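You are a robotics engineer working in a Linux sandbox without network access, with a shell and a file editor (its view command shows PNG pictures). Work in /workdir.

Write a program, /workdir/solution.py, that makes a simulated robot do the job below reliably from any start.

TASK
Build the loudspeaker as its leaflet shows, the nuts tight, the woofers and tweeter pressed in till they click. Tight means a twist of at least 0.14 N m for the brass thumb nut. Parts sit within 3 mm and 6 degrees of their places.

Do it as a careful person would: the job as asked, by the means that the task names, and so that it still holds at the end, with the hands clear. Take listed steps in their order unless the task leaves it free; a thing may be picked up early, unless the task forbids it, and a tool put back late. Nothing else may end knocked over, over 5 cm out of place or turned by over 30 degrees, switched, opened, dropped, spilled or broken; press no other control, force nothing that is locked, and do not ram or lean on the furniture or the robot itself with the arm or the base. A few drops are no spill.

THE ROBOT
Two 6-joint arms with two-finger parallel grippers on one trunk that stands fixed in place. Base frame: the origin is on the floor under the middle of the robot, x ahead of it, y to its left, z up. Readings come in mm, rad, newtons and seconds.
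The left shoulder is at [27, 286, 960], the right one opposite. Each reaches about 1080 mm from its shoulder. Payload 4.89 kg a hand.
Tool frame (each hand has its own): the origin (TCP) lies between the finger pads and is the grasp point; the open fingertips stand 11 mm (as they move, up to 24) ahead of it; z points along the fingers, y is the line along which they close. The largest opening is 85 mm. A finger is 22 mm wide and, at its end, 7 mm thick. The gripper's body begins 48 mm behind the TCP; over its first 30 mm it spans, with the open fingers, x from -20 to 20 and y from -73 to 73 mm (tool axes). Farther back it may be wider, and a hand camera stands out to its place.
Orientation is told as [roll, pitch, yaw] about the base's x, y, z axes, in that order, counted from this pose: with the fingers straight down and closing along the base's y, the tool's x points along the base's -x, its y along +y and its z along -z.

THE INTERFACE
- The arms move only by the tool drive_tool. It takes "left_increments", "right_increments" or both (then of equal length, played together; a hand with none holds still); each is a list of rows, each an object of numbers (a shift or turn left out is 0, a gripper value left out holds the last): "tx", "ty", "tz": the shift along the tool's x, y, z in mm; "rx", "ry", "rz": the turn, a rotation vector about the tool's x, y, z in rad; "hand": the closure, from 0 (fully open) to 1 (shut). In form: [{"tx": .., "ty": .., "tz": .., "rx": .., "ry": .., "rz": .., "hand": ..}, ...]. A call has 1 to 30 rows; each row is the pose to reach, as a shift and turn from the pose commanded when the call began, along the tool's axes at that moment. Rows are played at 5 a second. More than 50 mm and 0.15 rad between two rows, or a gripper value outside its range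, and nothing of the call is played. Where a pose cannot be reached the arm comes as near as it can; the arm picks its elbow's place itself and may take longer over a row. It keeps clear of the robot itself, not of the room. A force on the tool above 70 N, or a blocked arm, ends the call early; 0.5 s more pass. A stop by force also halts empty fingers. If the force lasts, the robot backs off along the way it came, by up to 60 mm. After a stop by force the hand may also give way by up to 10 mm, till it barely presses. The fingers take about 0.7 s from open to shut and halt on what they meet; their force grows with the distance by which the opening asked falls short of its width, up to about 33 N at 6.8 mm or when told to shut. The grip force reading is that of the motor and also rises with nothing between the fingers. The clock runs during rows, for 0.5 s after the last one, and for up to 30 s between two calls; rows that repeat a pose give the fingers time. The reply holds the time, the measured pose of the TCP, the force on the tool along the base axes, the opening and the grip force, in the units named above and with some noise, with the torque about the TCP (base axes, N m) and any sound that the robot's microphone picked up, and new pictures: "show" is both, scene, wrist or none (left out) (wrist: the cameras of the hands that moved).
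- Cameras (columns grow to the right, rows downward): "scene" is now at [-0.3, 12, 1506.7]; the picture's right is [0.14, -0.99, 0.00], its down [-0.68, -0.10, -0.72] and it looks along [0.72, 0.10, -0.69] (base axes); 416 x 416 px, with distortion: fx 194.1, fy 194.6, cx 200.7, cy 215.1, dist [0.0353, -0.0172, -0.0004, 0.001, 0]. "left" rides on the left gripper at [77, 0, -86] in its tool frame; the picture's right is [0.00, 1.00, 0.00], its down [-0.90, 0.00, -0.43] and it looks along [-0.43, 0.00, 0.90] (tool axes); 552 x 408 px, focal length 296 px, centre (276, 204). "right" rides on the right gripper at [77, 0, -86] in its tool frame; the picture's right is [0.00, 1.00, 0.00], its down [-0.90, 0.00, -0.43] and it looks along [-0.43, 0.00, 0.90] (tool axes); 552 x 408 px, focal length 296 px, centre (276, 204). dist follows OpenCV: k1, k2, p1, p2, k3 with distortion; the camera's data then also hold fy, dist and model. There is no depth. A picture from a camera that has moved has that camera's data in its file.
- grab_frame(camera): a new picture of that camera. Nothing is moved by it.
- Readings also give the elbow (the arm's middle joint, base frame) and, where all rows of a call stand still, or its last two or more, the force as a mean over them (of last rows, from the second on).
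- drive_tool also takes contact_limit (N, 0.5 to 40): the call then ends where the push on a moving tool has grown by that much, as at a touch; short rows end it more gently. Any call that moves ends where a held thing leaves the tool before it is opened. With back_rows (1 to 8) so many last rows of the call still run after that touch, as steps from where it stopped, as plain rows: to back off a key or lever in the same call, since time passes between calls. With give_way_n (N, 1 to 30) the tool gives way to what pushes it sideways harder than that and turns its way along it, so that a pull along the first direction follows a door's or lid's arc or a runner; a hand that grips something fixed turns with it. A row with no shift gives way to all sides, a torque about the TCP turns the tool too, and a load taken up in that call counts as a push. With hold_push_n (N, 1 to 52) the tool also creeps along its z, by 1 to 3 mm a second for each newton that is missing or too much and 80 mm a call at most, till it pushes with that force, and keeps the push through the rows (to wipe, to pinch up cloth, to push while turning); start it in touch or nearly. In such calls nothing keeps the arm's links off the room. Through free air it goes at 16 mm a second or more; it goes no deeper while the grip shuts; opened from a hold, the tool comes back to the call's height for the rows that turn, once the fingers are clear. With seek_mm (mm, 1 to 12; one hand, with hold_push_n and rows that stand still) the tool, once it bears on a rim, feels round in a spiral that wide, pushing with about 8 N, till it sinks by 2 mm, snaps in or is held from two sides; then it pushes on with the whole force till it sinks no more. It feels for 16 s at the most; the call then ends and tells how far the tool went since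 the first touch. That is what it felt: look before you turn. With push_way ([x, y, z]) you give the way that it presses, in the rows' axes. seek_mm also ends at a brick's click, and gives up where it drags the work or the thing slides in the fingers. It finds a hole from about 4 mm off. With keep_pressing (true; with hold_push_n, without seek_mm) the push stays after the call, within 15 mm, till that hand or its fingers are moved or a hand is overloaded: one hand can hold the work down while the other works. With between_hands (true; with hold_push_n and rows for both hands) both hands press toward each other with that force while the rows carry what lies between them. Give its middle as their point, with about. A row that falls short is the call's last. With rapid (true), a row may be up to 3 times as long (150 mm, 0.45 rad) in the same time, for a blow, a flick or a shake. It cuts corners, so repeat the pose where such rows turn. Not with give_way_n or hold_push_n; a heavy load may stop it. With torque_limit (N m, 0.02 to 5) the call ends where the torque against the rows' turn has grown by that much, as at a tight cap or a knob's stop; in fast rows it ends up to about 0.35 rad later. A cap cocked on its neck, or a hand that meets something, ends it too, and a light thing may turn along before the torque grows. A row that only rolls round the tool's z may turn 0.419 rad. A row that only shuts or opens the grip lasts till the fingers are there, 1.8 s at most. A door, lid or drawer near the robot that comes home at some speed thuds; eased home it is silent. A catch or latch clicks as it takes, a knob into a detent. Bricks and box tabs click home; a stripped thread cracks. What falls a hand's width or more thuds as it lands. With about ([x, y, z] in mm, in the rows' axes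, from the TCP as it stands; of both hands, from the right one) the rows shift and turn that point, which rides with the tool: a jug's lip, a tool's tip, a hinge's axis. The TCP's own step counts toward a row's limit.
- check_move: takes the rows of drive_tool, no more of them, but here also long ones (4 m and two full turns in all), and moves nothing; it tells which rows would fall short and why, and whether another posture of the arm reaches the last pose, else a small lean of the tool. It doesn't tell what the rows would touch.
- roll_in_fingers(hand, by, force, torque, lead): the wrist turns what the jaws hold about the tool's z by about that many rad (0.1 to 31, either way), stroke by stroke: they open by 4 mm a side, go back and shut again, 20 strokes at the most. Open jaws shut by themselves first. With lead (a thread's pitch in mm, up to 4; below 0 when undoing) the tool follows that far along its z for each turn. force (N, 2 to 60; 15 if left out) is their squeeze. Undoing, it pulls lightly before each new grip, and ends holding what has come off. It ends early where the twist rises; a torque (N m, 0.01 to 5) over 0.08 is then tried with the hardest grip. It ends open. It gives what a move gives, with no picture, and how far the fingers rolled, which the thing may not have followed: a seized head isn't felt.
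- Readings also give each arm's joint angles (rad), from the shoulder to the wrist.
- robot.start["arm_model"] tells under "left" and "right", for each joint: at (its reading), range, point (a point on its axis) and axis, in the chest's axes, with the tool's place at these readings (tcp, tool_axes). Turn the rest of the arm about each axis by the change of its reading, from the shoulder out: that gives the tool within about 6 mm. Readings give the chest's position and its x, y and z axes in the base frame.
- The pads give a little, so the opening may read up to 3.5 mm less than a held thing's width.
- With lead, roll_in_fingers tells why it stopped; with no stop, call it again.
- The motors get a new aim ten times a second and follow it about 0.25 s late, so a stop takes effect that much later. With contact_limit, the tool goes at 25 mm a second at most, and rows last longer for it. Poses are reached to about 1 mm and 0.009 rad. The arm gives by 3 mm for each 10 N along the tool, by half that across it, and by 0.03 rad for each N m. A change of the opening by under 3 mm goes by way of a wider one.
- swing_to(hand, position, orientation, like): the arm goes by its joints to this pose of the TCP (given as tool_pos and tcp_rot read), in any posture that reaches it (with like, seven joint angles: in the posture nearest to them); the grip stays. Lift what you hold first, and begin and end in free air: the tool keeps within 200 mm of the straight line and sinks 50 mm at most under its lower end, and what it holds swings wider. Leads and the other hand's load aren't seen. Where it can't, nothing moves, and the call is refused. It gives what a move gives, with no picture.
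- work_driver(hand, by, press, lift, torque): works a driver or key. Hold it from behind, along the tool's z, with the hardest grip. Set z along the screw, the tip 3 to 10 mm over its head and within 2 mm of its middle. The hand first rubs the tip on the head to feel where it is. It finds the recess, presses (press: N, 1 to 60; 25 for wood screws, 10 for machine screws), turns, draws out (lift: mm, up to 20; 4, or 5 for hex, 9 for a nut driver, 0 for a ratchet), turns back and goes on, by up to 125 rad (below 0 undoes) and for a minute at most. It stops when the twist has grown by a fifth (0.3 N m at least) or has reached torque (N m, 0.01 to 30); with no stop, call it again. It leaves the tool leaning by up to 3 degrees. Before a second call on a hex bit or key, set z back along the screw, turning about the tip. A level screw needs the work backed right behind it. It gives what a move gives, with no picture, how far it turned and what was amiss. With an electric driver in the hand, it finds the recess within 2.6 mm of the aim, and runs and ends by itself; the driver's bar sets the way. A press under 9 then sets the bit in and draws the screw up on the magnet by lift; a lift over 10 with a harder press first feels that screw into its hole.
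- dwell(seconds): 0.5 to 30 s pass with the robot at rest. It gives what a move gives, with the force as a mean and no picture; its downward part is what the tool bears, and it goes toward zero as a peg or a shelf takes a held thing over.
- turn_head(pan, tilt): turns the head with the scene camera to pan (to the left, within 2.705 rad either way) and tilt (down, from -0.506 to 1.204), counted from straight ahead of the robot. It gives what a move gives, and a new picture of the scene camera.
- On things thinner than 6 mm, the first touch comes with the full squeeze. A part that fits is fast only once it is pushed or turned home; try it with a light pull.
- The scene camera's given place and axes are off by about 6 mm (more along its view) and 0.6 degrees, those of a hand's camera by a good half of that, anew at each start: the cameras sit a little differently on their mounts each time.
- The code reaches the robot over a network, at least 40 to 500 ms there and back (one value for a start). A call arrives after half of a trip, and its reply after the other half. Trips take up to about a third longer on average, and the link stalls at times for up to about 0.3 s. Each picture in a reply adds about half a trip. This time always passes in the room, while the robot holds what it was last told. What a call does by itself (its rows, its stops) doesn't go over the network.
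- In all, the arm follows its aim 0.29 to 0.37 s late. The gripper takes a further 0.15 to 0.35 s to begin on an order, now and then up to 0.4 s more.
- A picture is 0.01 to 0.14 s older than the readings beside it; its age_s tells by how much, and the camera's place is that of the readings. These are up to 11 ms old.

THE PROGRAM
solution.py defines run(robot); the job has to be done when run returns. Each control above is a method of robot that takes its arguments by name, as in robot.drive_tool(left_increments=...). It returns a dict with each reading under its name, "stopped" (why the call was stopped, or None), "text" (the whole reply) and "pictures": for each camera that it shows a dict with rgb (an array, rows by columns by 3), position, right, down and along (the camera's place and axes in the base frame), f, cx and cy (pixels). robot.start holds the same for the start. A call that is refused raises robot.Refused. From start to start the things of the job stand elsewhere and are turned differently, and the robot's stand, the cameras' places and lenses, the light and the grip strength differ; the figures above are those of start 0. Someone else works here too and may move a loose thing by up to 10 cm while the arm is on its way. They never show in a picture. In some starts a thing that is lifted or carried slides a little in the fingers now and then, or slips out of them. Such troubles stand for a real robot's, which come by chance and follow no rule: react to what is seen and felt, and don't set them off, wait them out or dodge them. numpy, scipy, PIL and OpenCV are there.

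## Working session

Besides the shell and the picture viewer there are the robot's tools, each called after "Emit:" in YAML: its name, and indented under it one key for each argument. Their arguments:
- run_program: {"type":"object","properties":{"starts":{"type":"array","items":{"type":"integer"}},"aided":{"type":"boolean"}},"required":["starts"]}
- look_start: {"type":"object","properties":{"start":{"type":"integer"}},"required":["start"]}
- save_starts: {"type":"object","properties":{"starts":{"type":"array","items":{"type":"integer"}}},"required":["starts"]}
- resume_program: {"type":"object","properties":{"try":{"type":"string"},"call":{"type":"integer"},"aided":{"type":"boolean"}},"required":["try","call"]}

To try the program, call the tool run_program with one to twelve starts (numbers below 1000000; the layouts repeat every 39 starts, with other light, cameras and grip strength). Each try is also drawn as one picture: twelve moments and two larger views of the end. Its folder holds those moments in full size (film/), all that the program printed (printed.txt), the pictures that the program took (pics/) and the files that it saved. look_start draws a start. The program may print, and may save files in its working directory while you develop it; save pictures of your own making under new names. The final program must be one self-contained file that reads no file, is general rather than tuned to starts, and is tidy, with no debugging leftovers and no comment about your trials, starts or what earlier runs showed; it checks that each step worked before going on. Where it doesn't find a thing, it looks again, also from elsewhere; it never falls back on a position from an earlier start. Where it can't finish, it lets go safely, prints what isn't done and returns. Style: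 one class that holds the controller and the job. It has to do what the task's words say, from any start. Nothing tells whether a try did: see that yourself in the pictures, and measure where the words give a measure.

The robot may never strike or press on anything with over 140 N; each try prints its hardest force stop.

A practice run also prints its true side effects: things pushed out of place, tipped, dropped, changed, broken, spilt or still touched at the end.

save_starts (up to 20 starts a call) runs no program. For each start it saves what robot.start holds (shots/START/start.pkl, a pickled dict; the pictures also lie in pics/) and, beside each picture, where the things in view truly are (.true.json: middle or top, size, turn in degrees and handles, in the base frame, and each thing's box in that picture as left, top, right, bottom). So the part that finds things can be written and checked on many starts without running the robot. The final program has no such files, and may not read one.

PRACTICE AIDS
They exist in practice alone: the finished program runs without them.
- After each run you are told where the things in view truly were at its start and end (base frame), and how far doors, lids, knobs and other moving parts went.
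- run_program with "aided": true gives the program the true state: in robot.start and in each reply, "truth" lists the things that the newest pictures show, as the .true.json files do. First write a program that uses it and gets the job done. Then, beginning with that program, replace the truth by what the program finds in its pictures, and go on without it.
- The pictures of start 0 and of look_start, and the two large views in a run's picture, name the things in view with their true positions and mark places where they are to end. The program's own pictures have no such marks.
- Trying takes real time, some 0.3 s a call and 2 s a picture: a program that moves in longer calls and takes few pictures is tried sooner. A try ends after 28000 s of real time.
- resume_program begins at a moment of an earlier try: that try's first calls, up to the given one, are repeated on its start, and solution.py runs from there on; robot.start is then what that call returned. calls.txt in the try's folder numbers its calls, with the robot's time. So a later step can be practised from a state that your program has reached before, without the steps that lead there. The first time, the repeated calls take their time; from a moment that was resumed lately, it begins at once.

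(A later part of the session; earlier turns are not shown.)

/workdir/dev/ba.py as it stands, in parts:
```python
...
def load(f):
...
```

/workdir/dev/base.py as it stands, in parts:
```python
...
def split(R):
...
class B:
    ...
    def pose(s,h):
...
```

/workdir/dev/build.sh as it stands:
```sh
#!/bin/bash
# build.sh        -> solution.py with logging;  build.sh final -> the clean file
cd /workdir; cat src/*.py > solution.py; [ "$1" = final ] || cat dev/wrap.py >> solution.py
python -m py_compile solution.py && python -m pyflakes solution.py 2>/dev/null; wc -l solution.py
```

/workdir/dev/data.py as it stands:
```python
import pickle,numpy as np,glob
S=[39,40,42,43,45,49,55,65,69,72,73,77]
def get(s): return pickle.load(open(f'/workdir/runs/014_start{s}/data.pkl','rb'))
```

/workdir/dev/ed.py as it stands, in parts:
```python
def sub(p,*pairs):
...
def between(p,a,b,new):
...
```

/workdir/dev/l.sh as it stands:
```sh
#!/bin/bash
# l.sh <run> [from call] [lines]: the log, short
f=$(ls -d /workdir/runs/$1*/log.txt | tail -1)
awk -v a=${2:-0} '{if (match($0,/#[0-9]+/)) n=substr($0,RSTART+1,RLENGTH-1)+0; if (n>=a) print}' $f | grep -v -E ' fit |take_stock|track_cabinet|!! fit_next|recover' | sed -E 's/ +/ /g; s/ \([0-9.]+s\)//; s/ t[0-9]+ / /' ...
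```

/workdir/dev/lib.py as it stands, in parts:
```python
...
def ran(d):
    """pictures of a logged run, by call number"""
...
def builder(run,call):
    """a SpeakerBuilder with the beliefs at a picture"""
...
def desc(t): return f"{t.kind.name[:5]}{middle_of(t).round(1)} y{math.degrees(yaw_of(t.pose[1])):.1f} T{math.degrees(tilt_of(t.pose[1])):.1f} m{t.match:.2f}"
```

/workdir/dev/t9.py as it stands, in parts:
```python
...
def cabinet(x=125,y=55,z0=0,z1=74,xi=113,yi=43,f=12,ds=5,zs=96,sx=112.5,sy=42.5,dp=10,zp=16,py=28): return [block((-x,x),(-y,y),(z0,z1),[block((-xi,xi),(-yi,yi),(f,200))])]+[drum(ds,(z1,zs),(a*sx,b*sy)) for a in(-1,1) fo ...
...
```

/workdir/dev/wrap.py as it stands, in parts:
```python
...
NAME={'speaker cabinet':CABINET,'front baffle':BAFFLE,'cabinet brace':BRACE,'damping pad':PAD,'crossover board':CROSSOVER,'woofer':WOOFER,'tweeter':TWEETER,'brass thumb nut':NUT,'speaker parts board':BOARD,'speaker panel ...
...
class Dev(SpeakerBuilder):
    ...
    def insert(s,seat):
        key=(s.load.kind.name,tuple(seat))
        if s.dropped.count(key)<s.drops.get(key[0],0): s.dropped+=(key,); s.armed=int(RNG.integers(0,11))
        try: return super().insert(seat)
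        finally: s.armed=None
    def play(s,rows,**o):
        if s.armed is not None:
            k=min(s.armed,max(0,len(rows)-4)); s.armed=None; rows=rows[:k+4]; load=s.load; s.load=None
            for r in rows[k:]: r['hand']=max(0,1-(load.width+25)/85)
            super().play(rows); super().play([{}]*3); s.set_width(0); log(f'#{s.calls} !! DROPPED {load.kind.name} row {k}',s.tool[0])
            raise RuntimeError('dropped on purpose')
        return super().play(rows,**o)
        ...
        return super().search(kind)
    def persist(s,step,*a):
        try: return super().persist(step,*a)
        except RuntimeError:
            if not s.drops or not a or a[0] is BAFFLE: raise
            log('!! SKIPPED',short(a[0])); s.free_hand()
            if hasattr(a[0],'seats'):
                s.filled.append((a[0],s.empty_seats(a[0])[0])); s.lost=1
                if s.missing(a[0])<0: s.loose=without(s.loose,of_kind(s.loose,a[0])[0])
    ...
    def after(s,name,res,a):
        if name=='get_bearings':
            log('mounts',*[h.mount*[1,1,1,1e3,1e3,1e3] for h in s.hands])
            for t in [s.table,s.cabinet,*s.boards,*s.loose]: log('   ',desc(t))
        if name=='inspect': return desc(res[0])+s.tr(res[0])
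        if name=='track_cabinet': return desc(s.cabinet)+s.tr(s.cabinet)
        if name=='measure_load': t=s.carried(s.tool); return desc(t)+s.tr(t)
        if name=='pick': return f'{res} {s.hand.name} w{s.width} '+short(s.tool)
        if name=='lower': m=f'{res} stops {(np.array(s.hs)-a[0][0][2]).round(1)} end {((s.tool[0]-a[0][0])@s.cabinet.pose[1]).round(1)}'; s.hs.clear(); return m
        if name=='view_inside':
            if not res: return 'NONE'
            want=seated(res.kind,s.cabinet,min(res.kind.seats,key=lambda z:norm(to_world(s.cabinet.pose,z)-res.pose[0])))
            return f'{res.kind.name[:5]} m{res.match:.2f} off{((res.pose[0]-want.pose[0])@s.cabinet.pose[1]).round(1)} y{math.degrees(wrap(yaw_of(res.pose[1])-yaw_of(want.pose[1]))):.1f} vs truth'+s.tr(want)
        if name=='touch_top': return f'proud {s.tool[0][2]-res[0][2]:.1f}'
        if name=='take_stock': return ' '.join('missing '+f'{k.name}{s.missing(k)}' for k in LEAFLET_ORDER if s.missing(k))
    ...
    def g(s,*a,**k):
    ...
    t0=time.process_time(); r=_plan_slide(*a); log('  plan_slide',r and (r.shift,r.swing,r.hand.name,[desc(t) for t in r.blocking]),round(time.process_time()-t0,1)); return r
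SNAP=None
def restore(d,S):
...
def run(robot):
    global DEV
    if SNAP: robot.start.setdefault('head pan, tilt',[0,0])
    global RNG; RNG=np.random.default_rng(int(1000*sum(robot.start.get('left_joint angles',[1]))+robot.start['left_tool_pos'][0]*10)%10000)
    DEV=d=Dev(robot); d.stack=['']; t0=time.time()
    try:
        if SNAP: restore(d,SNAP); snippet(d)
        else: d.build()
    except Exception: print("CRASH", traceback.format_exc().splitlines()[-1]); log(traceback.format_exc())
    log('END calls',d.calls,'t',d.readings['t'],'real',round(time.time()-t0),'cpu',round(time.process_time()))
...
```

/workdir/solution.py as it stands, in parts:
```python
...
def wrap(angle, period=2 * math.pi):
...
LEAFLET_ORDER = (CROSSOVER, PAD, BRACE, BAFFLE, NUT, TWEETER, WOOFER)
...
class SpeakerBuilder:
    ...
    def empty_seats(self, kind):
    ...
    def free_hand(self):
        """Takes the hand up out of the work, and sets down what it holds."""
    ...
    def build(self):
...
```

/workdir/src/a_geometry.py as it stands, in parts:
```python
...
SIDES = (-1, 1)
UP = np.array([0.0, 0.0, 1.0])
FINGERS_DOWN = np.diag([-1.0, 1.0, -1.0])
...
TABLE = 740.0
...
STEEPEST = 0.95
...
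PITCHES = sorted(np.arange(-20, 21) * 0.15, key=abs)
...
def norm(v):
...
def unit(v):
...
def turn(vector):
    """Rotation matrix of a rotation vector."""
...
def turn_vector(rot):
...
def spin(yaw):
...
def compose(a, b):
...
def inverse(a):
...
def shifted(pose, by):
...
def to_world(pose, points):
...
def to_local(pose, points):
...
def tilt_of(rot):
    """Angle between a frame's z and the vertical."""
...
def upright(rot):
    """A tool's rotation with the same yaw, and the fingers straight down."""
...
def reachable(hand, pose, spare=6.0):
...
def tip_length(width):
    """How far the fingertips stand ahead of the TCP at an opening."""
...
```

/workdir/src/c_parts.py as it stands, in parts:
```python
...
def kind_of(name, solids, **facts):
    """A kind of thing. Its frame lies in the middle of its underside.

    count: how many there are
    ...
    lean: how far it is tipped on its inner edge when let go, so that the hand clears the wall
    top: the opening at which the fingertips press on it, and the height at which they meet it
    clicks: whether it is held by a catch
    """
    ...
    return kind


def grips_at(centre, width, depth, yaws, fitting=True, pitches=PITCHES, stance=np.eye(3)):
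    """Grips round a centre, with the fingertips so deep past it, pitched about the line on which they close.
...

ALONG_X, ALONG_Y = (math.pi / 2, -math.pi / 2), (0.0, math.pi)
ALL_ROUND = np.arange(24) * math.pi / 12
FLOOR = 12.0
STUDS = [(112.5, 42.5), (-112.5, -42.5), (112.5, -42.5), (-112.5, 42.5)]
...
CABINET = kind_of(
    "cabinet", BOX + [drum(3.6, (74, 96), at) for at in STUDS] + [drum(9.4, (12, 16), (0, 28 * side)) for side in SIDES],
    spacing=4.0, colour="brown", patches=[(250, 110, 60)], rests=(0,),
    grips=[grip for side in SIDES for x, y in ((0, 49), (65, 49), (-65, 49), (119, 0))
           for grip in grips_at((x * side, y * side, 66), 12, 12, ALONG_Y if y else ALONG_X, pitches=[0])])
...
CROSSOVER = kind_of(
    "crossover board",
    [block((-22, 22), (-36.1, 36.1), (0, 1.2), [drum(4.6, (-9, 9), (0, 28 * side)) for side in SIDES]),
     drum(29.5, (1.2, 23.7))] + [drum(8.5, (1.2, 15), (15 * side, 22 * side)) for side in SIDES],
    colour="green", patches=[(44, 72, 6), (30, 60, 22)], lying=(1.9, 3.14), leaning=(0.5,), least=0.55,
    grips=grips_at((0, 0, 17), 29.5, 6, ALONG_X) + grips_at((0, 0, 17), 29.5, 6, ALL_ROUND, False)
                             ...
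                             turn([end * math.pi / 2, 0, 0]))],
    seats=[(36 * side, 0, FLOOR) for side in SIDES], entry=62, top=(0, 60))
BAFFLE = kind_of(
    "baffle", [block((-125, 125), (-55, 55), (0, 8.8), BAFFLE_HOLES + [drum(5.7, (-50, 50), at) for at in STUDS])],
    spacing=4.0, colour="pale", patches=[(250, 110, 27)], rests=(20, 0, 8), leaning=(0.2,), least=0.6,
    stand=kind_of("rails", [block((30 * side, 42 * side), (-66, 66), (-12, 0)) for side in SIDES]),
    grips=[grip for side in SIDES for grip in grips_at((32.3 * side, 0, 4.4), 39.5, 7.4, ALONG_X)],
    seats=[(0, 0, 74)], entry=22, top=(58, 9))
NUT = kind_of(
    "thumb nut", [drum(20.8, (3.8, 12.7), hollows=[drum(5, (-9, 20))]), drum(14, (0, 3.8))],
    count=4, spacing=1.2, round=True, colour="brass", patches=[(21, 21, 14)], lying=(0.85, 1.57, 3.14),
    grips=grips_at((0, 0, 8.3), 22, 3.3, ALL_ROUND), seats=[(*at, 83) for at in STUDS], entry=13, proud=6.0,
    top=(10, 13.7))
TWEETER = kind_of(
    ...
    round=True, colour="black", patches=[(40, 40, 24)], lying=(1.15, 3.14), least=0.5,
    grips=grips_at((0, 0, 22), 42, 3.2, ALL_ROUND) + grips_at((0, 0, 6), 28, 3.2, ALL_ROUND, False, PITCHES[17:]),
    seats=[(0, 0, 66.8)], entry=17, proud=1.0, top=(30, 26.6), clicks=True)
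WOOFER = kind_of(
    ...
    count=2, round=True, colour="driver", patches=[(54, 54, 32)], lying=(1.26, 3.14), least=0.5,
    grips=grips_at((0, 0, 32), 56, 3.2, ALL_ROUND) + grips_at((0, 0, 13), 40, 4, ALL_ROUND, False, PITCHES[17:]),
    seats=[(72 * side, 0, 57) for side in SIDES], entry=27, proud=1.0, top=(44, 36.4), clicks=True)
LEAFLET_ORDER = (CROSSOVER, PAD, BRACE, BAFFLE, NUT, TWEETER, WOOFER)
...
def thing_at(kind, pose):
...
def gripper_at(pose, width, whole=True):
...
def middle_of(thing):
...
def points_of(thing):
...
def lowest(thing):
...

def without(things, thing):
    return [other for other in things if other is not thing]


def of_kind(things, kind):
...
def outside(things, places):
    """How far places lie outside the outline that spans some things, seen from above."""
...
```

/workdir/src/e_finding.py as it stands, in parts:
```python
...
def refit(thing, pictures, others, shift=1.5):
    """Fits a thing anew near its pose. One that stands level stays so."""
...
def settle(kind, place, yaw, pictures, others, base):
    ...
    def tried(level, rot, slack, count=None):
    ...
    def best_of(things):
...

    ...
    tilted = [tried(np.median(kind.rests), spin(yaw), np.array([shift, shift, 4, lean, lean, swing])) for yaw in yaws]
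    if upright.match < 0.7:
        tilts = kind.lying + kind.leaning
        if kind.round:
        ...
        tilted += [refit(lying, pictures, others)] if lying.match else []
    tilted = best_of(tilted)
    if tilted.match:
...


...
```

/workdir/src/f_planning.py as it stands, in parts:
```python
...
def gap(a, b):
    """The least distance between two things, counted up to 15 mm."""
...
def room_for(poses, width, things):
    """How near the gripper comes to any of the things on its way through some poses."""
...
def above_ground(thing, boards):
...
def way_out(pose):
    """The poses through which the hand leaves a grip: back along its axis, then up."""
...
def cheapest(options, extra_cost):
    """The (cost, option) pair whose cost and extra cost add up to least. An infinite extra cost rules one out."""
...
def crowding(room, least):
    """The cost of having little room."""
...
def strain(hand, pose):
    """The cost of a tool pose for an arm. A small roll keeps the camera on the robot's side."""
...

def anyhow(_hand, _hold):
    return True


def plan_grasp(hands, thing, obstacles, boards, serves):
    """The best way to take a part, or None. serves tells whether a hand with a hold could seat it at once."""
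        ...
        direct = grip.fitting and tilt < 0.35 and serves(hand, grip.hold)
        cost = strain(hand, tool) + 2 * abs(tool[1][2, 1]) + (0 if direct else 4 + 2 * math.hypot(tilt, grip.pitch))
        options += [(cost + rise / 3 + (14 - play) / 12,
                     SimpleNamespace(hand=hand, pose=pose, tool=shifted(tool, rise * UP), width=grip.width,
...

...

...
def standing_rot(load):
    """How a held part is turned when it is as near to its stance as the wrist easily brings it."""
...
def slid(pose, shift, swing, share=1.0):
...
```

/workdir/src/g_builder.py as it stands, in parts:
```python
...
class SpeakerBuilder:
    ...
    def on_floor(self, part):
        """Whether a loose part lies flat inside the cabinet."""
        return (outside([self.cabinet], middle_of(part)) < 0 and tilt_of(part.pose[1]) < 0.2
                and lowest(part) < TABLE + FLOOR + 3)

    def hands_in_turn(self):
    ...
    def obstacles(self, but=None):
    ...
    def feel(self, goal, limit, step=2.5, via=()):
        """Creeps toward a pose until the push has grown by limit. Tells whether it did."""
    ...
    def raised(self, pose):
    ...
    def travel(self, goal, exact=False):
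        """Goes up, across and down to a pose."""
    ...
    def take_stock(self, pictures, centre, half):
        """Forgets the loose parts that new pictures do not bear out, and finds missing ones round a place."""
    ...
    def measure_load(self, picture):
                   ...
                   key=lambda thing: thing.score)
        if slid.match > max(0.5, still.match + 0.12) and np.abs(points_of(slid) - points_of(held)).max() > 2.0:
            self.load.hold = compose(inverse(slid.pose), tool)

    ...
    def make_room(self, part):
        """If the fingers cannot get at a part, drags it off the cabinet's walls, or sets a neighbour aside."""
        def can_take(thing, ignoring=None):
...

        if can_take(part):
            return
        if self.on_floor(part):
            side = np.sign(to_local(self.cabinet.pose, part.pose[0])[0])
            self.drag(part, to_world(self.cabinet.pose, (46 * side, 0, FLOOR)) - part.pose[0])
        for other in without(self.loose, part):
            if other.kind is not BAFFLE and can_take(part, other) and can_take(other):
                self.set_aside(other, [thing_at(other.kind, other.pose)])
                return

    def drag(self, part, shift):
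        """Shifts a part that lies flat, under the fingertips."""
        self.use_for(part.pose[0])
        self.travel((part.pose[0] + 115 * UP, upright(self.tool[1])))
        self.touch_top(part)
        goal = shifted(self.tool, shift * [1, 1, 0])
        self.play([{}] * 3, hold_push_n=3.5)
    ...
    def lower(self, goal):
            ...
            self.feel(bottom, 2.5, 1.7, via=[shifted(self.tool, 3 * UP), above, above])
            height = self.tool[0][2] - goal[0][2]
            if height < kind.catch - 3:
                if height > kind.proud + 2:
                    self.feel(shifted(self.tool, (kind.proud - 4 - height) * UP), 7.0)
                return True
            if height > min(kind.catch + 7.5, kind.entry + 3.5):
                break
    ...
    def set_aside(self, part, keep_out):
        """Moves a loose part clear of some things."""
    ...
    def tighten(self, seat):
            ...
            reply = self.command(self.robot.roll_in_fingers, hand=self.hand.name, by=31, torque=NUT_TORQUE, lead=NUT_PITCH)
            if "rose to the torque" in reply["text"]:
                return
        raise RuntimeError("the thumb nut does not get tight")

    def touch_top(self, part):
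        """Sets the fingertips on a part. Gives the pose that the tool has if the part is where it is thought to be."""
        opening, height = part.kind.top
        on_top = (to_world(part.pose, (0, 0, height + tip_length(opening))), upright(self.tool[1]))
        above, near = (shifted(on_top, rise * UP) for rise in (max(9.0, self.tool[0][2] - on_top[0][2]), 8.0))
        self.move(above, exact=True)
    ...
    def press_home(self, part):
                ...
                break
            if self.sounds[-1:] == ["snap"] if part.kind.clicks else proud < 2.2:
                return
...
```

View /workdir/v/a.png

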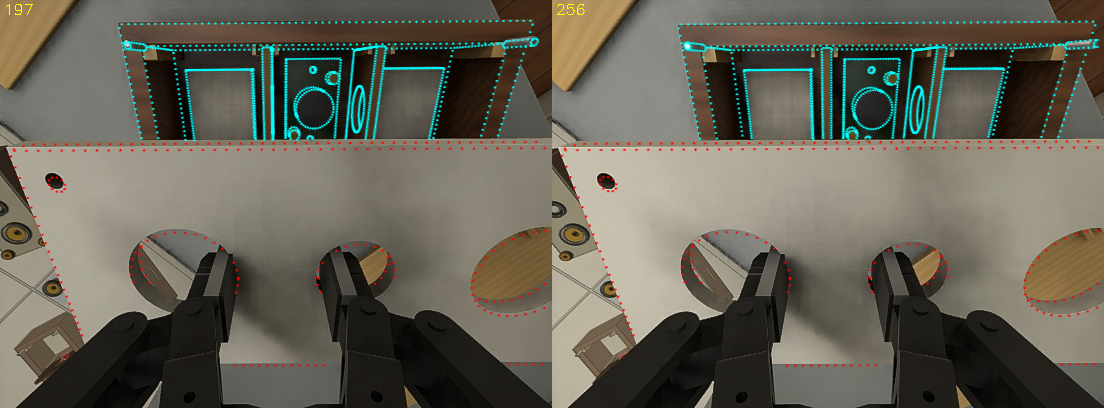

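```bash
cd /workdir; cp -r src src_031; cd dev; cat ed.py resume.py drops.py; cat > x.py <<'E'
from ed import *
G='/workdir/src/g_builder.py'; C='/workdir/src/c_parts.py'; F='/workdir/src/f_planning.py'; E_='/workdir/src/e_finding.py'
sub(G,'''            height = self.tool[0][2] - goal[0][2]
            if height < kind.catch - 3:
                if height > kind.proud + 2:
                    self.feel(shifted(self.tool, (kind.proud - 4 - height) * UP), 7.0)
                return True
''','''            if kind.proud + 2 < self.tool[0][2] - goal[0][2] < kind.catch - 3:
                self.feel(shifted(self.tool, (bottom[0][2] - self.tool[0][2]) * UP), 7.0)
            height = self.tool[0][2] - goal[0][2]
            if height < (kind.proud + kind.catch) / 2 - 1:
                return True
''',
'''        if slid.match > max(0.5, still.match + 0.12) and np.abs(points_of(slid) - points_of(held)).max() > 2.0:
''','''        if slid.match > max(0.5, still.match + 0.07):
''',
'''        return (outside([self.cabinet], middle_of(part)) < 0 and tilt_of(part.pose[1]) < 0.2
                and lowest(part) < TABLE + FLOOR + 3)
''','''        return outside([self.cabinet], middle_of(part)) < 0 and lies_flat(part) and lowest(part) < TABLE + FLOOR + 3
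''',
'''        if self.on_floor(part):
            side = np.sign(to_local(self.cabinet.pose, part.pose[0])[0])
            self.drag(part, to_world(self.cabinet.pose, (46 * side, 0, FLOOR)) - part.pose[0])
        for other in without(self.loose, part):
            if other.kind is not BAFFLE and can_take(part, other) and can_take(other):
                self.set_aside(other, [thing_at(other.kind, other.pose)])
                return
''','''        for other in without(self.loose, part):
            if other.kind is not BAFFLE and can_take(part, other) and can_take(other):
                self.set_aside(other, [thing_at(other.kind, other.pose)])
                return
        shifts = [(distance, distance * spin(yaw)[:, 0]) for distance in (8, 16, 24, 36, 50) for yaw in ALL_ROUND[::2]]
        shift = cheapest(shifts, lambda shift: 0.0 if can_drag(shift) else math.inf) if lies_flat(part) else None
        if shift is not None:
            self.drag(part, 1.15 * shift)
''',
'''        if can_take(part):
            return
''','''        def can_drag(shift):
            there = thing_at(part.kind, shifted(part.pose, shift))
            return all(gap(there, other) > -0.5 for other in self.obstacles(part)) and can_take(there, part)

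        if can_take(part):
            return
''',
'''"""If the fingers cannot get at a part, drags it off the cabinet's walls, or sets a neighbour aside."""''',
'''"""If the fingers cannot get at a part, sets a neighbour aside, or drags the part to where they can."""''',
'''        self.travel((part.pose[0] + 115 * UP, upright(self.tool[1])))
        self.touch_top(part)
''','''        tools = [top_tool(part, spin(yaw) @ FINGERS_DOWN) for yaw in ALL_ROUND]
        tool = cheapest([(strain(self.hand, tool) + norm(turn_vector(tool[1] @ self.tool[1].T)), tool) for tool in tools],
                        lambda tool: crowding(room_for([tool], part.kind.top[0], [self.cabinet]), 0.0))
        if not tool:
            raise RuntimeError(f"the fingertips do not get at the {part.kind.name}")
        self.travel(self.raised(tool))
        self.touch_top(part)
''',
'''        opening, height = part.kind.top
        on_top = (to_world(part.pose, (0, 0, height + tip_length(opening))), upright(self.tool[1]))
''','''        opening, on_top = part.kind.top[0], top_tool(part, upright(self.tool[1]))
''',
'''            if "rose to the torque" in reply["text"]:
                return
''','''            if self.width < NUT.grips[0].width:
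                raise RuntimeError("the thumb nut is not on its stud")
            if "rose to the torque" in reply["text"]:
                return
''')
sub(F,'''def anyhow(''','''def top_tool(part, rot):
    """The tool's pose with the fingertips on a part that lies flat, either way up."""
    opening, height = part.kind.top
    top = max(to_world(part.pose, [(0, 0, 0), (0, 0, height)]), key=lambda point: point[2])
    return top + tip_length(opening) * UP, rot


def anyhow(''',
'''        cost = strain(hand, tool) + 2 * abs(tool[1][2, 1]) + (0 if direct else 4 + 2 * math.hypot(tilt, grip.pitch))
''','''        askew = tilt_of(grip.stance) + max(0.0, abs(grip.pitch) - STEEPEST)  # how far from upright it would be set down
        cost = strain(hand, tool) + 2 * abs(tool[1][2, 1]) + (0 if direct else 4 + 2 * math.hypot(tilt, grip.pitch) + 6 * askew)
''')
sub(C,'''grips_at((32.3 * side, 0, 4.4), 39.5, 7.4, ALONG_X)''','''grips_at((31.8 * side, 0, 4.4), 39.5, 7.4, ALONG_X)''',
'''seats=[(36 * side, 0, FLOOR) for side in SIDES], entry=62, top=(0, 60))''','''seats=[(36 * side, 0, FLOOR) for side in SIDES], entry=62, catch=58, top=(0, 60))''',
'''    grips=grips_at((0, 0, 8.3), 22, 3.3, ALL_ROUND), seats=[(*at, 83) for at in STUDS], entry=13, proud=6.0,
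    top=(10, 13.7))''','''    grips=grips_at((0, 0, 8.3), 22, 3.3, ALL_ROUND) + end_grips(13),
    seats=[(*at, 83) for at in STUDS], entry=13, proud=6.0, top=(10, 13.7))''',
'''grips_at((0, 0, 6), 28, 3.2, ALL_ROUND, False, PITCHES[17:]),''','''grips_at((0, 0, 6), 28, 3.2, ALL_ROUND, False, PITCHES[17:])
    + end_grips(26),''',
'''grips_at((0, 0, 13), 40, 4, ALL_ROUND, False, PITCHES[17:]),''','''grips_at((0, 0, 13), 40, 4, ALL_ROUND, False, PITCHES[17:])
    + end_grips(36),''',
'''ALONG_X, ALONG_Y = (''','''def end_grips(length):
    """Grips on the two ends of a round part that lies on its side."""
    return [grip for yaw in ALL_ROUND for grip in grips_at(
        (0, -length / 2, 0), length, 0, ALONG_Y, False, [0], turn([math.pi / 2, 0, 0]) @ spin(yaw))]


ALONG_X, ALONG_Y = (''',
'''def without(things''','''def lies_flat(thing):
    return abs(thing.pose[1][2, 2]) > 0.98


def without(things''')
between(E_,'''    if upright.match < 0.7:
        tilts = kind''','''    tilted = best_of(tilted)''','''    tilts = [tilt for tilt in kind.lying + kind.leaning if upright.match < 0.7 or tilt > 3]
    if kind.round:
        rots = [spin(heading) @ turn([0, tilt, 0]) for tilt in tilts for heading in ALL_ROUND[::3 if tilt < 3 else 24]]
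    else:
        rots = [spin(yaw + k * math.pi / 2) @ turn(side * tilt * axis) for tilt in tilts for k in (0, 1)
                for axis in np.eye(3)[:2 if tilt < 3 else 1] for side in SIDES[:2 if tilt < 3 else 1]]
    lying = best_of([tried(4, rot, np.array([shift, shift, shift, 0.2, 0.2, swing]), 2) for rot in rots])
    tilted += [refit(lying, pictures, others)] if lying.match else []
''')
E
python x.py; sed -n '/^def settle/,/^def find/p' ../src/e_finding.py | tail -22
```

```text
def sub(p,*pairs):
    p='/workdir/'+p; s=open(p).read()
    for a,b in zip(pairs[::2],pairs[1::2]):
        assert a in s,(p,a)
        s=s.replace(a,b)
    open(p,'w').write(s)
def between(p,a,b,new):
    p='/workdir/'+p; s=open(p).read(); i=s.index(a); j=s.index(b,i+1) if b else len(s)
    open(p,'w').write(s[:i]+new+s[j:])
# resume.py <run> <call of a picture> [snippet.py]: solution.py that goes on from that picture's state
from lib import *
import subprocess,base64
D=pickle.load(open(glob.glob(f'/workdir/runs/{sys.argv[1]}*/data.pkl')[-1],'rb')); call=int(sys.argv[2])
s=dict([s for s in D['shots'] if s['call']==call][0]); s.pop('shot'); s.pop('truth')
S=dict(s,hands=D['hands'],table=D['table'],boards=D['boards'],stands=D['stands'])
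subprocess.run(['/workdir/dev/build.sh'])
body=open(sys.argv[3]).read() if len(sys.argv)>3 else 'def snippet(s):\n    s.get_bearings=lambda:None\n    if s.filled: s.place_cabinet=lambda:None\n    s.build()\n'
open('/workdir/solution.py','a').write(f'''
import base64
SNAP=pickle.loads(base64.b64decode({base64.b64encode(pickle.dumps(S))!r}))
{body}''')
# drops.py <run>: what followed each drop
import sys,glob,re
for f in sorted(glob.glob(f'/workdir/runs/{sys.argv[1]}*/log.txt')):
    print('==',f.split('/')[-2]); on=0; last=''; n=0
    for l in open(f):
        l=re.sub(r' \(\d+\.\ds\)','',l.strip()); l=re.sub(r'\s+',' ',l); l=re.sub(r'(\d)\.\d*(?=[ \]])',r'\1',l) if 'ERR' not in l else l
        if 'DROPPED' in l or 'slipped' in l and not on: on=1; n=0; print(l[:100]); continue
        if 'insert' in l or 'SKIPPED' in l:
            if on and 'SKIP' in l: print('   SKIPPED'); on=0
            elif on and '!!' not in l: print('   ok at',l.split()[0]); on=0
        if on and re.search('inspect ->|!! (inspect|pick|search|set_down)|pick ->|FOLLOW|set_down',l):
            k=re.sub(r'[-\d. ]','',l)
            if n<int(sys.argv[2]) and k!=last: print('  ',l[:110]); n+=1
            last=k

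    upright = best_of([tried(level, spin(yaw), level_slack(shift, swing)) for level in kind.rests for yaw in yaws])
    if kind.rests == (0,):
        return upright
    lean = min(0.13, 8 / kind.radius)
    tilted = [tried(np.median(kind.rests), spin(yaw), np.array([shift, shift, 4, lean, lean, swing])) for yaw in yaws]
    if upright.match < 0.7:
        tilts = kind.lying + kind.leaning
        if kind.round:
            rots = [spin(heading) @ turn([0, tilt, 0]) for tilt in tilts for heading in ALL_ROUND[::3 if tilt < 3 else 24]]
        else:
            rots = [spin(yaw + k * math.pi / 2) @ turn(side * tilt * axis) for tilt in tilts for k in (0, 1)
                    for axis in np.eye(3)[:2] for side in SIDES]
        lying = best_of([tried(4, rot, np.array([shift, shift, shift, 0.2, 0.2, swing]), 2) for rot in rots])
        tilted += [refit(lying, pictures, others)] if lying.match else []
    tilted = best_of(tilted)
    if tilted.match:
        tilted = best_of([tilted, refit(tilted, pictures, others)])
    return tilted if tilted.match and tilted.score > 1.08 * upright.score else upright


def find(kind, pictures, region, known, wanted, fixtures=(), base=TABLE):Traceback (most recent call last):
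  File "/workdir/dev/x.py", line 3, in <module>
    sub(G,'''            height = self.tool[0][2] - goal[0][2]
    ~~~^^^^^^^^^^^^^^^^^^^^^^^^^^^^^^^^^^^^^^^^^^^^^^^^^^^^^^^
                if height < kind.catch - 3:
                ^^^^^^^^^^^^^^^^^^^^^^^^^^^
    ...<62 lines>...
                    return
                    ^^^^^^
    ''')
    ^^^^
  File "/workdir/dev/ed.py", line 2, in sub
    p='/workdir/'+p; s=open(p).read()
                       ~~~~^^^
FileNotFoundError: [Errno 2] No such file or directory: '/workdir//workdir/src/g_builder.py'
```

```bash
cd /workdir/dev; sed -i "s#'/workdir/src/#'src/#g" x.py; python - <<'E'
s=open('x.py').read()
s=s.replace('''            there = thing_at(part.kind, shifted(part.pose, shift))
            return all(gap(there, other) > -0.5 for other in self.obstacles(part)) and can_take(there, part)
''','''            way = [thing_at(part.kind, shifted(part.pose, share * shift + 4 * UP)) for share in (0.5, 1.0)]
            return (all(gap(there, other) > 0 for there in way for other in self.obstacles(part))
                    and can_take(thing_at(part.kind, shifted(part.pose, shift)), part))
''')
open('x.py','w').write(s)
E
python x.py; ./build.sh; cat > x.py <<'E'
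from lib import *
def show(g,part): return g and (g.hand.name,g.direct,'tilt %.0f'%math.degrees(tilt_of(g.tool[1]@FINGERS_DOWN)),'w',g.width,g.opening,'z %.1f'%g.tool[0][2],'down %.0f'%math.degrees(tilt_of(standing_rot(SimpleNamespace(stance=g.stance,hold=compose(inverse(g.pose),g.tool))))))
for run,calls,kind in (('031_start95',(272,274),NUT),('031_start95',(294,296),NUT),('031_start95',(313,315),NUT),('031_start95',(359,361),NUT),('031_start97',(144,146),CROSSOVER)):
    s,P=builder(run,calls[1]); pics=[P[P.near(c)] for c in calls]
    near=min(of_kind(s.loose,kind),key=lambda t:norm(t.pose[0]-pics[0].tool[0]-200*pics[0].tool[1][:,2])); c=middle_of(near)
    s.loose=without(s.loose,near); t0=time.time(); s.take_stock(pics,c,150); part=s.loose[-1]; print(run,calls,desc(part),round(time.time()-t0,1))
    t0=time.time(); g=plan_grasp(s.hands,part,s.obstacles(part),s.boards,anyhow); print('  ',show(g,part),round(time.time()-t0,1))
    if not g:
        s.drag=lambda p,sh:print('   drag',sh); t0=time.time(); s.make_room(part); print(round(time.time()-t0,1))
E
OMP_NUM_THREADS=1 timeout 550 python x.py
```

```text
1888 solution.py
031_start95 (272, 274) thumb[ 687.8 -144.   754. ] y-158.0 T178.2 m0.82 1.2
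   ('right', False, 'tilt 24', 'w', 22, 36, 'z 775.4', 'down 106') 2.4
031_start95 (294, 296) thumb[860.3  90.  748.6] y-15.3 T177.2 m0.78 0.7
   ('left', False, 'tilt 34', 'w', 22, 36, 'z 768.1', 'down 97') 1.5
031_start95 (313, 315) thumb[861.3  86.7 747.9] y62.6 T177.5 m0.79 0.3
   ('left', False, 'tilt 36', 'w', 22, 36, 'z 767.2', 'down 97') 0.9
031_start95 (359, 361) thumb[801.3 195.  753.1] y-127.8 T87.4 m0.62 1.1
   None 7.3
51.4
031_start97 (144, 146) cross[752.4 114.5 763.4] y-64.4 T178.1 m0.74 18.3
   None 9.4
   drag [-0.  -9.2  0. ]
110.6
```

```bash
cd /workdir/dev; cat > x.py <<'E'
from ed import *
G='src/g_builder.py'
between(G,'''        def can_drag(shift):''','''        if can_take(part):''','')
between(G,'''        shifts = [(distance, distance''','''    def drag(''','''        place = to_local(self.cabinet.pose, middle_of(part))[:2]
        beyond = place - np.clip(place, -CABINET.half[:2], CABINET.half[:2])
        if self.on_floor(part):
            self.drag(part, self.cabinet.pose[1][:, :2] @ ((46 * np.sign(place[0]), 0) - place))
        elif lies_flat(part) and 0 < norm(beyond) < 70:
            self.drag(part, self.cabinet.pose[1][:, :2] @ (30 * unit(beyond)))

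''')
sub(G,'or drags the part to where they can."""','or drags the part off the cabinet\'s walls."""')
E
python x.py; cat > x.py <<'E'
from lib import *
s,P=builder('031_start95',366); 
part=min(of_kind(s.loose,NUT),key=lambda t:norm(t.pose[0]-[800,195,750])); print(desc(part),s.cabinet.pose[1].T@part.pose[1][:,2],to_local(s.cabinet.pose,middle_of(part)))
for hand in s.hands:
  for grip in end_grips(13):
    tool=compose(part.pose,grip.hold); t=tilt_of(tool[1]@FINGERS_DOWN)
    if t<STEEPEST: print(hand.name,round(t,2),reachable(hand,tool),round(above_ground(gripper_at(tool,21),s.boards),1),round(room_for([tool],21,[part]),1),[round(room_for([p],21,s.obstacles(part)),1) for p in way_out(tool)]) if reachable(hand,tool) else None
E
sed -i "s/builder('031_start95',366)/builder('031_start95',ran('031_start95')[1].near(364))/" x.py; OMP_NUM_THREADS=1 timeout 550 python x.py
```

```text
thumb[801.3 195.  753.1] y-127.8 T87.4 m0.00 [-0.7   0.71  0.05] [ 93.06 -77.03  13.12]
left 0.78 True 4.9 4.0 [np.float64(-16.5), np.float64(-13.0), np.float64(-15.0), np.float64(-5.8), np.float64(-3.5)]
left 0.78 True 4.9 4.0 [np.float64(-16.5), np.float64(-13.0), np.float64(-15.0), np.float64(-5.8), np.float64(-3.5)]
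left 0.52 True 7.1 4.0 [np.float64(-14.8), np.float64(-8.4), np.float64(-6.8), np.float64(-4.4), np.float64(4.5)]
left 0.52 True 7.1 4.0 [np.float64(-14.8), np.float64(-8.4), np.float64(-6.8), np.float64(-4.4), np.float64(4.5)]
left 0.26 True 9.8 4.0 [np.float64(-12.9), np.float64(-9.6), np.float64(-5.7), np.float64(-3.2), 15.0]
left 0.26 True 9.8 4.0 [np.float64(-12.9), np.float64(-9.6), np.float64(-5.7), np.float64(-3.2), 15.0]
left 0.05 True 12.4 4.0 [np.float64(-12.3), np.float64(-8.4), np.float64(0.2), np.float64(1.6), 15.0]
left 0.05 True 12.4 4.0 [np.float64(-12.3), np.float64(-8.4), np.float64(0.2), np.float64(1.6), 15.0]
left 0.27 True 9.7 4.0 [np.float64(-5.8), np.float64(-3.8), np.float64(9.0), np.float64(8.9), 15.0]
left 0.27 True 9.7 4.0 [np.float64(-5.8), np.float64(-3.8), np.float64(9.0), np.float64(8.9), 15.0]
left 0.53 True 7.1 4.0 [np.float64(-2.5), np.float64(5.0), 15.0, 15.0, 15.0]
left 0.53 True 7.1 4.0 [np.float64(-2.5), np.float64(5.0), 15.0, 15.0, 15.0]
```

```bash
cd /workdir/dev; cat > x.py <<'E'
from ed import *
G='src/g_builder.py'; C='src/c_parts.py'; F='src/f_planning.py'
sub(G,'elif lies_flat(part) and 0 < norm(beyond) < 70:','elif 0 < norm(beyond) < 70:',
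'room_for([tool], part.kind.top[0], [self.cabinet])','room_for([tool], top_opening(part), [self.cabinet])',
'opening, on_top = part.kind.top[0], top_tool','opening, on_top = top_opening(part), top_tool',
'else proud < 2.2','else proud < 2.8',
'"""Shifts a part that lies flat, under the fingertips."""','"""Shifts a part under the fingertips."""',
'''        return outside([self.cabinet], middle_of(part)) < 0 and lies_flat(part) and lowest(part) < TABLE + FLOOR + 3
''','''        return (outside([self.cabinet], middle_of(part)) < 0 and abs(part.pose[1][2, 2]) > 0.98
                and lowest(part) < TABLE + FLOOR + 3)
''')
between(F,'def top_tool','def anyhow','''def top_opening(part):
    return part.kind.top if tilt_of(part.pose[1]) < 0.2 else 0.0


def top_tool(part, rot):
    """The tool's pose with the fingertips on a part."""
    return np.append(middle_of(part)[:2], points_of(part)[:, 2].max() + tip_length(top_opening(part))), rot


''')
between(C,'def lies_flat','def without','')
s=open('/workdir/'+C).read()
import re
s=re.sub(r'top=\((\d+), [\d.]+\)',r'top=\1',s)
s=s.replace("top: the opening at which the fingertips press on it, and the height at which they meet it","top: the opening at which the fingertips press on it")
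open('/workdir/'+C,'w').write(s)
E
python x.py; grep -n 'top=' ../src/c_parts.py; python resume.py 031_start95 268 2>&1 | tail -3; python - <<'E'
from lib import *
D,P=ran('031_start95'); print([c for c in P if 255<c<280]); D,P=ran('031_start97'); print([c for c in P if 130<c<150])
E
```

```text
82:    seats=[(0, 0, 16)], entry=58, catch=6, top=6)
87:    seats=[(74.7 * side, 0, FLOOR) for side in SIDES], entry=62, lean=0.3, top=6)
97:    seats=[(36 * side, 0, FLOOR) for side in SIDES], entry=62, catch=58, top=0)
103:    seats=[(0, 0, 74)], entry=22, top=58)
108:    seats=[(*at, 83) for at in STUDS], entry=13, proud=6.0, top=10)
115:    seats=[(0, 0, 66.8)], entry=17, proud=1.0, top=30, clicks=True)
123:    seats=[(72 * side, 0, 57) for side in SIDES], entry=27, proud=1.0, top=44, clicks=True)
    s=dict([s for s in D['shots'] if s['call']==call][0]); s.pop('shot'); s.pop('truth')
           ~~~~~~~~~~~~~~~~~~~~~~~~~~~~~~~~~~~~~~~~~~^^^
IndexError: list index out of range
[258, 267, 269, 272, 274, 279]
[139, 141, 144, 146, 149]
```

```bash
cd /workdir/dev; cat > resume.py <<'E'
# resume.py <run>:<call of a picture> ... [snippet.py]: solution.py that goes on from one of these pictures' states
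from lib import *
import subprocess,base64
SS=[]
for a in sys.argv[1:]:
    if ':' not in a: continue
    run,call=a.split(':'); D=pickle.load(open(glob.glob(f'/workdir/runs/{run}*/data.pkl')[-1],'rb'))
    s=dict([s for s in D['shots'] if s['call']==int(call)][0]); s.pop('shot'); s.pop('truth')
    SS.append(dict(s,hands=D['hands'],table=D['table'],boards=D['boards'],stands=D['stands']))
subprocess.run(['/workdir/dev/build.sh'])
body=open(sys.argv[-1]).read() if ':' not in sys.argv[-1] else 'def snippet(s):\n    s.get_bearings=lambda:None\n    if s.filled: s.place_cabinet=lambda:None\n    s.build()\n'
open('/workdir/solution.py','a').write(f'''
import base64
SNAPS=pickle.loads(base64.b64decode({base64.b64encode(pickle.dumps(SS))!r}))
{body}''')
E
python - <<'E'
from ed import *
sub('dev/wrap.py','SNAP=None','SNAP=SNAPS=None','''    global DEV
''','''    global DEV,SNAP
    if SNAPS: SNAP=min(SNAPS,key=lambda S:norm(S['tool'][0]-robot.start[S['hand']+'_tool_pos']))
''')
E
cat > s1.py <<'E'
def snippet(s):
    s.persist(s.fit_next,[k for k in LEAFLET_ORDER if s.empty_seats(k)][0]); s.free_hand()
E
python resume.py 031_start95:272 031_start97:144 s1.py
```

```text
1885 solution.py
```

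Emit:
resume_program:
  try: "031_start97"
  call: 144

```text
start 97: the program ran to its end; ended at 900 s after 101 calls; force stops 0; side effects: none; picture: runs/032_start97/film.png
truly, at the start (base frame, mm): speaker cabinet middle [838.0, 84.0, 788.0], turned -92.0 degrees; cabinet brace middle [660.0, 466.0, 778.0], turned 2.0 degrees; cabinet brace middle [666.0, 326.0, 778.0], turned 2.0 degrees; crossover board middle [901.0, -314.0, 760.0], turned -142.0 degrees; damping pad middle [699.0, 168.0, 750.0], turned -149.0 degrees; damping pad middle [762.0, 383.0, 758.0], turned 20.0 degrees; front baffle middle [863.0, 404.0, 764.0], turned -88.0 degrees; woofer middle [872.0, -418.0, 758.0], turned 167.0 degrees; woofer middle [965.0, -183.0, 766.0], turned -8.0 degrees; tweeter middle [722.0, -34.0, 753.0], turned 147.0 degrees; brass thumb nut middle [855.0, -124.0, 754.0], turned 159.0 degrees; brass thumb nut middle [664.0, 25.0, 746.0], turned -59.0 degrees; brass thumb nut middle [729.0, -227.0, 754.0], turned 134.0 degrees; brass thumb nut middle [867.0, -181.0, 754.0], turned 112.0 degrees; speaker panel board middle [793.0, 401.0, 750.0], turned -88.0 degrees
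truly, at the end (base frame, mm): speaker cabinet middle [749.0, 55.0, 788.0], turned -92.0 degrees; cabinet brace middle [666.0, 326.0, 778.0], turned 2.0 degrees; crossover board middle [752.0, 106.0, 764.0], turned 115.0 degrees; damping pad middle [707.0, -145.0, 758.0], turned -120.0 degrees; damping pad middle [762.0, 383.0, 758.0], turned 20.0 degrees; front baffle middle [863.0, 404.0, 764.0], turned -88.0 degrees; woofer middle [872.0, -418.0, 758.0], turned 167.0 degrees; woofer middle [965.0, -183.0, 766.0], turned -8.0 degrees; tweeter middle [776.0, -315.0, 761.0], turned 91.0 degrees; brass thumb nut middle [664.0, 25.0, 746.0], turned -59.0 degrees; speaker panel board middle [793.0, 401.0, 750.0], turned -88.0 degrees; speaker parts board middle [816.0, -223.0, 744.0], turned -90.0 degrees; speaker leaflet middle [1120.0, -17.0, 873.0], turned -91.0 degrees
Setback: there is no way to grip the crossover board.
Setback: there is no way to grip the crossover board.
Setback: there is no way to grip the crossover board.
Setback: there is no way to grip the crossover board.
Setback: there is no way to grip the crossover board.
Setback: there is no way to grip the crossover board.
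CRASH RuntimeError: too many setbacks
```

Emit:
resume_program:
  try: "031_start95"
  call: 272

```text
start 95: the program ran to its end; ended at 914 s after 79 calls; force stops 0; side effects: none; picture: runs/033_start95/film.png
truly, at the start (base frame, mm): speaker cabinet middle [827.0, 122.0, 788.0], turned -82.0 degrees; cabinet brace middle [658.0, 500.0, 778.0], turned 1.0 degrees; cabinet brace middle [661.0, 360.0, 778.0], turned 1.0 degrees; crossover board middle [929.0, -203.0, 760.0], turned -113.0 degrees; damping pad middle [750.0, 557.0, 758.0], turned -28.0 degrees; damping pad middle [717.0, 366.0, 758.0], turned 15.0 degrees; front baffle middle [860.0, 434.0, 764.0], turned -89.0 degrees; woofer middle [770.0, -337.0, 763.0], turned 100.0 degrees; woofer middle [807.0, -156.0, 766.0], turned 46.0 degrees; tweeter middle [948.0, 22.0, 753.0], turned 13.0 degrees; brass thumb nut middle [832.0, -306.0, 754.0], turned 97.0 degrees; brass thumb nut middle [667.0, 164.0, 746.0], turned 24.0 degrees; brass thumb nut middle [651.0, -169.0, 754.0], turned -46.0 degrees; brass thumb nut middle [677.0, -222.0, 754.0], turned 41.0 degrees; speaker panel board middle [790.0, 433.0, 750.0], turned -89.0 degrees; speaker parts board middle [791.0, -185.0, 744.0], turned -88.0 degrees
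truly, at the end (base frame, mm): speaker cabinet middle [737.0, 94.0, 788.0], turned -82.0 degrees; cabinet brace middle [743.0, 57.0, 782.0], turned -82.0 degrees; cabinet brace middle [732.0, 130.0, 782.0], turned -82.0 degrees; crossover board middle [737.0, 94.0, 768.0], turned -82.0 degrees; damping pad middle [747.0, 20.0, 762.0], turned -83.0 degrees; damping pad middle [727.0, 168.0, 762.0], turned -82.0 degrees; front baffle middle [737.0, 93.0, 819.0], turned -82.0 degrees; woofer middle [770.0, -337.0, 763.0], turned 100.0 degrees; woofer middle [807.0, -156.0, 766.0], turned 46.0 degrees; tweeter middle [948.0, 22.0, 753.0], turned 13.0 degrees; brass thumb nut middle [832.0, -306.0, 754.0], turned 97.0 degrees; brass thumb nut middle [763.0, 211.0, 830.0], turned 3.0 degrees; brass thumb nut middle [651.0, -169.0, 754.0], turned -46.0 degrees; speaker panel board middle [790.0, 433.0, 750.0], turned -89.0 degrees; speaker leaflet middle [1112.0, 77.0, 873.0], turned -96.0 degrees; speaker parts board middle [791.0, -185.0, 744.0], turned -89.0 degrees
```

```bash
cd /workdir; dev/l.sh 032 0 50; dev/l.sh 033 0 50
```

```text
#145 fit_next crossover board
 #145 drag cross[752.6 115.3 762.4] y-147.0 T177.8 m0.00 [ -1.93 -14.73 0. ]
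 #150 touch_top -> proud 0.4
 #153 pick cross[750.6 100.5 762.4] y-147.0 T177.8 m0.00 
 #158 inspect -> cross[750.3 107.6 763.1] y-47.9 T177.7 m0.73
 #158 !! pick: there is no way to grip the crossover board
#163 fit_next crossover board
 #163 drag cross[750.3 107.6 763.1] y-47.9 T177.7 m0.73 [ 0.81 -7.07 0. ]
 #167 touch_top -> proud -0.0
 #170 pick cross[751.1 100.6 763.1] y-47.9 T177.7 m0.73 
 #175 inspect -> cross[751. 107.2 763.8] y-43.9 T177.5 m0.74
 #175 !! pick: there is no way to grip the crossover board
#180 fit_next crossover board
 #180 drag cross[751. 107.2 763.8] y-43.9 T177.5 m0.74 [ 0.16 -6.79 0. ]
 #186 touch_top -> proud -0.8
 #189 pick cross[751.1 100.4 763.8] y-43.9 T177.5 m0.74 
 #194 inspect -> cross[751. 107. 763.5] y-49.1 T177.4 m0.75
 #194 !! pick: there is no way to grip the crossover board
#199 fit_next crossover board
 #199 drag cross[751. 107. 763.5] y-49.1 T177.4 m0.75 [ 0.01 -6.69 0. ]
 #203 touch_top -> proud -0.6
 #206 pick cross[751. 100.3 763.5] y-49.1 T177.4 m0.75 
 #211 inspect -> cross[751.2 106.8 763.9] y-62.8 T177.5 m0.73
 #211 !! pick: there is no way to grip the crossover board
#216 fit_next crossover board
 #216 drag cross[751.2 106.8 763.9] y-62.8 T177.5 m0.73 [-0.21 -6.41 0. ]
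 #220 touch_top -> proud -1.0
 #223 pick cross[751. 100.3 763.9] y-62.8 T177.5 m0.73 
 #228 inspect -> cross[751.3 106.1 763.4] y-64.1 T177.6 m0.74
 #228 !! pick: there is no way to grip the crossover board
#233 fit_next crossover board
 #233 drag cross[751.3 106.1 763.4] y-64.1 T177.6 m0.74 [-0.19 -5.5 0. ]
 #237 touch_top -> proud -0.1
 #240 pick cross[751.1 100.6 763.4] y-64.1 T177.6 m0.74 
 #245 inspect -> cross[751.6 106.1 763.5] y-86.2 T177.5 m0.72
 #245 !! pick: there is no way to grip the crossover board
Traceback (most recent call last):
 File "solution.py", line 1881, in run
 if SNAP: restore(d,SNAP); snippet(d)
 ~~~~~~~^^^
 File "solution.py", line 1890, in snippet
 s.persist(s.fit_next,[k for k in LEAFLET_ORDER if s.empty_seats(k)][0]); s.free_hand()
 ~~~~~~~~~^^^^^^^^^^^^^^^^^^^^^^^^^^^^^^^^^^^^^^^^^^^^^^^^^^^^^^^^^^^^^^
 File "solution.py", line 1800, in persist
 try: return super().persist(step,*a)
 ~~~~~~~~~~~~~~~^^^^^^^^^
 File "solution.py", line 1729, in persist
 raise RuntimeError("too many setbacks")
RuntimeError: too many setbacks

#273 fit_next thumb nut
 #273 pick thumb[ 687.5 -142.5 754.3] y-0.0 T0.0 m0.00 
 #277 inspect -> thumb[ 687.7 -144.1 754.3] y-107.8 T178.0 m0.82
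 #286 pick -> False right w21.9 [ 679.5 -143.7 802. ] y-0 T24
 #286 set_down 
 #288 measure_load -> thumb[ 687.5 -145.4 856. ] y-93.3 T178.7 m0.00
 #292 pick thumb[ 720.7 -107.7 759.6] y-90.0 T106.0 m0.00 
 #297 inspect -> thumb[ 722.7 -108.9 758. ] y91.8 T89.7 m0.67
 #305 pick -> False left w22.2 [ 722. -100. 805.9] y-89 T12
 #305 set_down 
 #307 measure_load -> thumb[ 721.1 -108.9 861. ] y91.5 T89.7 m0.00
 #312 pick thumb[864.7 96.3 748.9] y-105.0 T28.6 m0.00 
 #318 inspect -> thumb[864.6 102.4 746.4] y0.0 T0.0 m0.78
 #325 pick -> True left w21.3 [864.5 104.1 793.8] y-15 T0
 #325 insert (112.5, -42.5, 83)
 #327 measure_load -> thumb[763.3 211.3 858.2] y7.8 T0.1 m0.00
 #336 lower -> True stops [12.5 12.8 11.7 13. 11.9 13. 8.7] end [1.2 0.7 5.6]
 #337 tighten (112.5, -42.5, 83)
 #340 ROLL [763.3, 210.9, 853.7] fingers rolled: 18.326 strokes: 7
 #342 ROLL [763.8, 210.9, 853.8] fingers rolled: 15.708 strokes: 6
 #345 STOP the twist at the wrist rose to the torque asked for [763.4, 210.6, 854.3] [-0.8, -0.4, 0.4] w 32.5
 #345 ROLL [763.4, 210.6, 854.3] fingers rolled: 3.997 strokes: 4 stopped: the twist at the wrist rose to the torque asked for
 #346 press_home thumb[764. 210.8 829.4] y97.8 T0.0 m0.00
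 #349 touch_top -> proud 1.9
END calls 351 t 913.7 real 280 cpu 14
```

```bash
cd /workdir/dev; python - <<'E'
from ed import *
sub('dev/wrap.py','s.armed=int(RNG.integers(0,11))','s.armed=RNG.random()',
'k=min(s.armed,max(0,len(rows)-4)); s.armed=None; rows=rows[:k+4]; load=s.load; s.load=None',
'k=int(s.armed*len(rows)); s.armed=None; rows=[dict(r) for r in (rows+rows[-1:]*4)[:k+4]]; load=s.load; s.load=None',
'''        key=(s.load.kind.name,tuple(seat))
''','''        key=(s.load.kind.name,tuple(seat))
''',
'''    def persist(s,step,*a):
''','''    skip=()
    def persist(s,step,*a):
        if a and getattr(a[0],'name',None) in s.skip: s.filled.append((a[0],s.empty_seats(a[0])[0])); s.ghosts=getattr(s,'ghosts',[])+of_kind(s.loose,a[0]); s.loose=[t for t in s.loose if t.kind is not a[0]]; s.stands+=s.ghosts; s.ghosts=[]; return
        if a and step==s.adjust and 'damping pad' in s.skip: return
''',
'''        if name=='inspect': return''','''        if name=='recover' and s.truth and s.dropped:
            k=[k for k in LEAFLET_ORDER if k.name==s.dropped[-1][0]][0]
            return 'TRUE '+' '.join(f"{to_local(s.cabinet.pose,u['centre']).round()}T{u['tilt']}" for u in s.truth if NAME.get(u['name']) is k)
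        if name=='inspect': return''')
E
./build.sh; cat >> ../solution.py <<'E'
Dev.drops={'crossover board':1,'damping pad':1,'brace':1,'baffle':1}; Dev.skip=('thumb nut','tweeter','woofer')
E
python -m py_compile ../solution.py
```

```text
1891 solution.py
```

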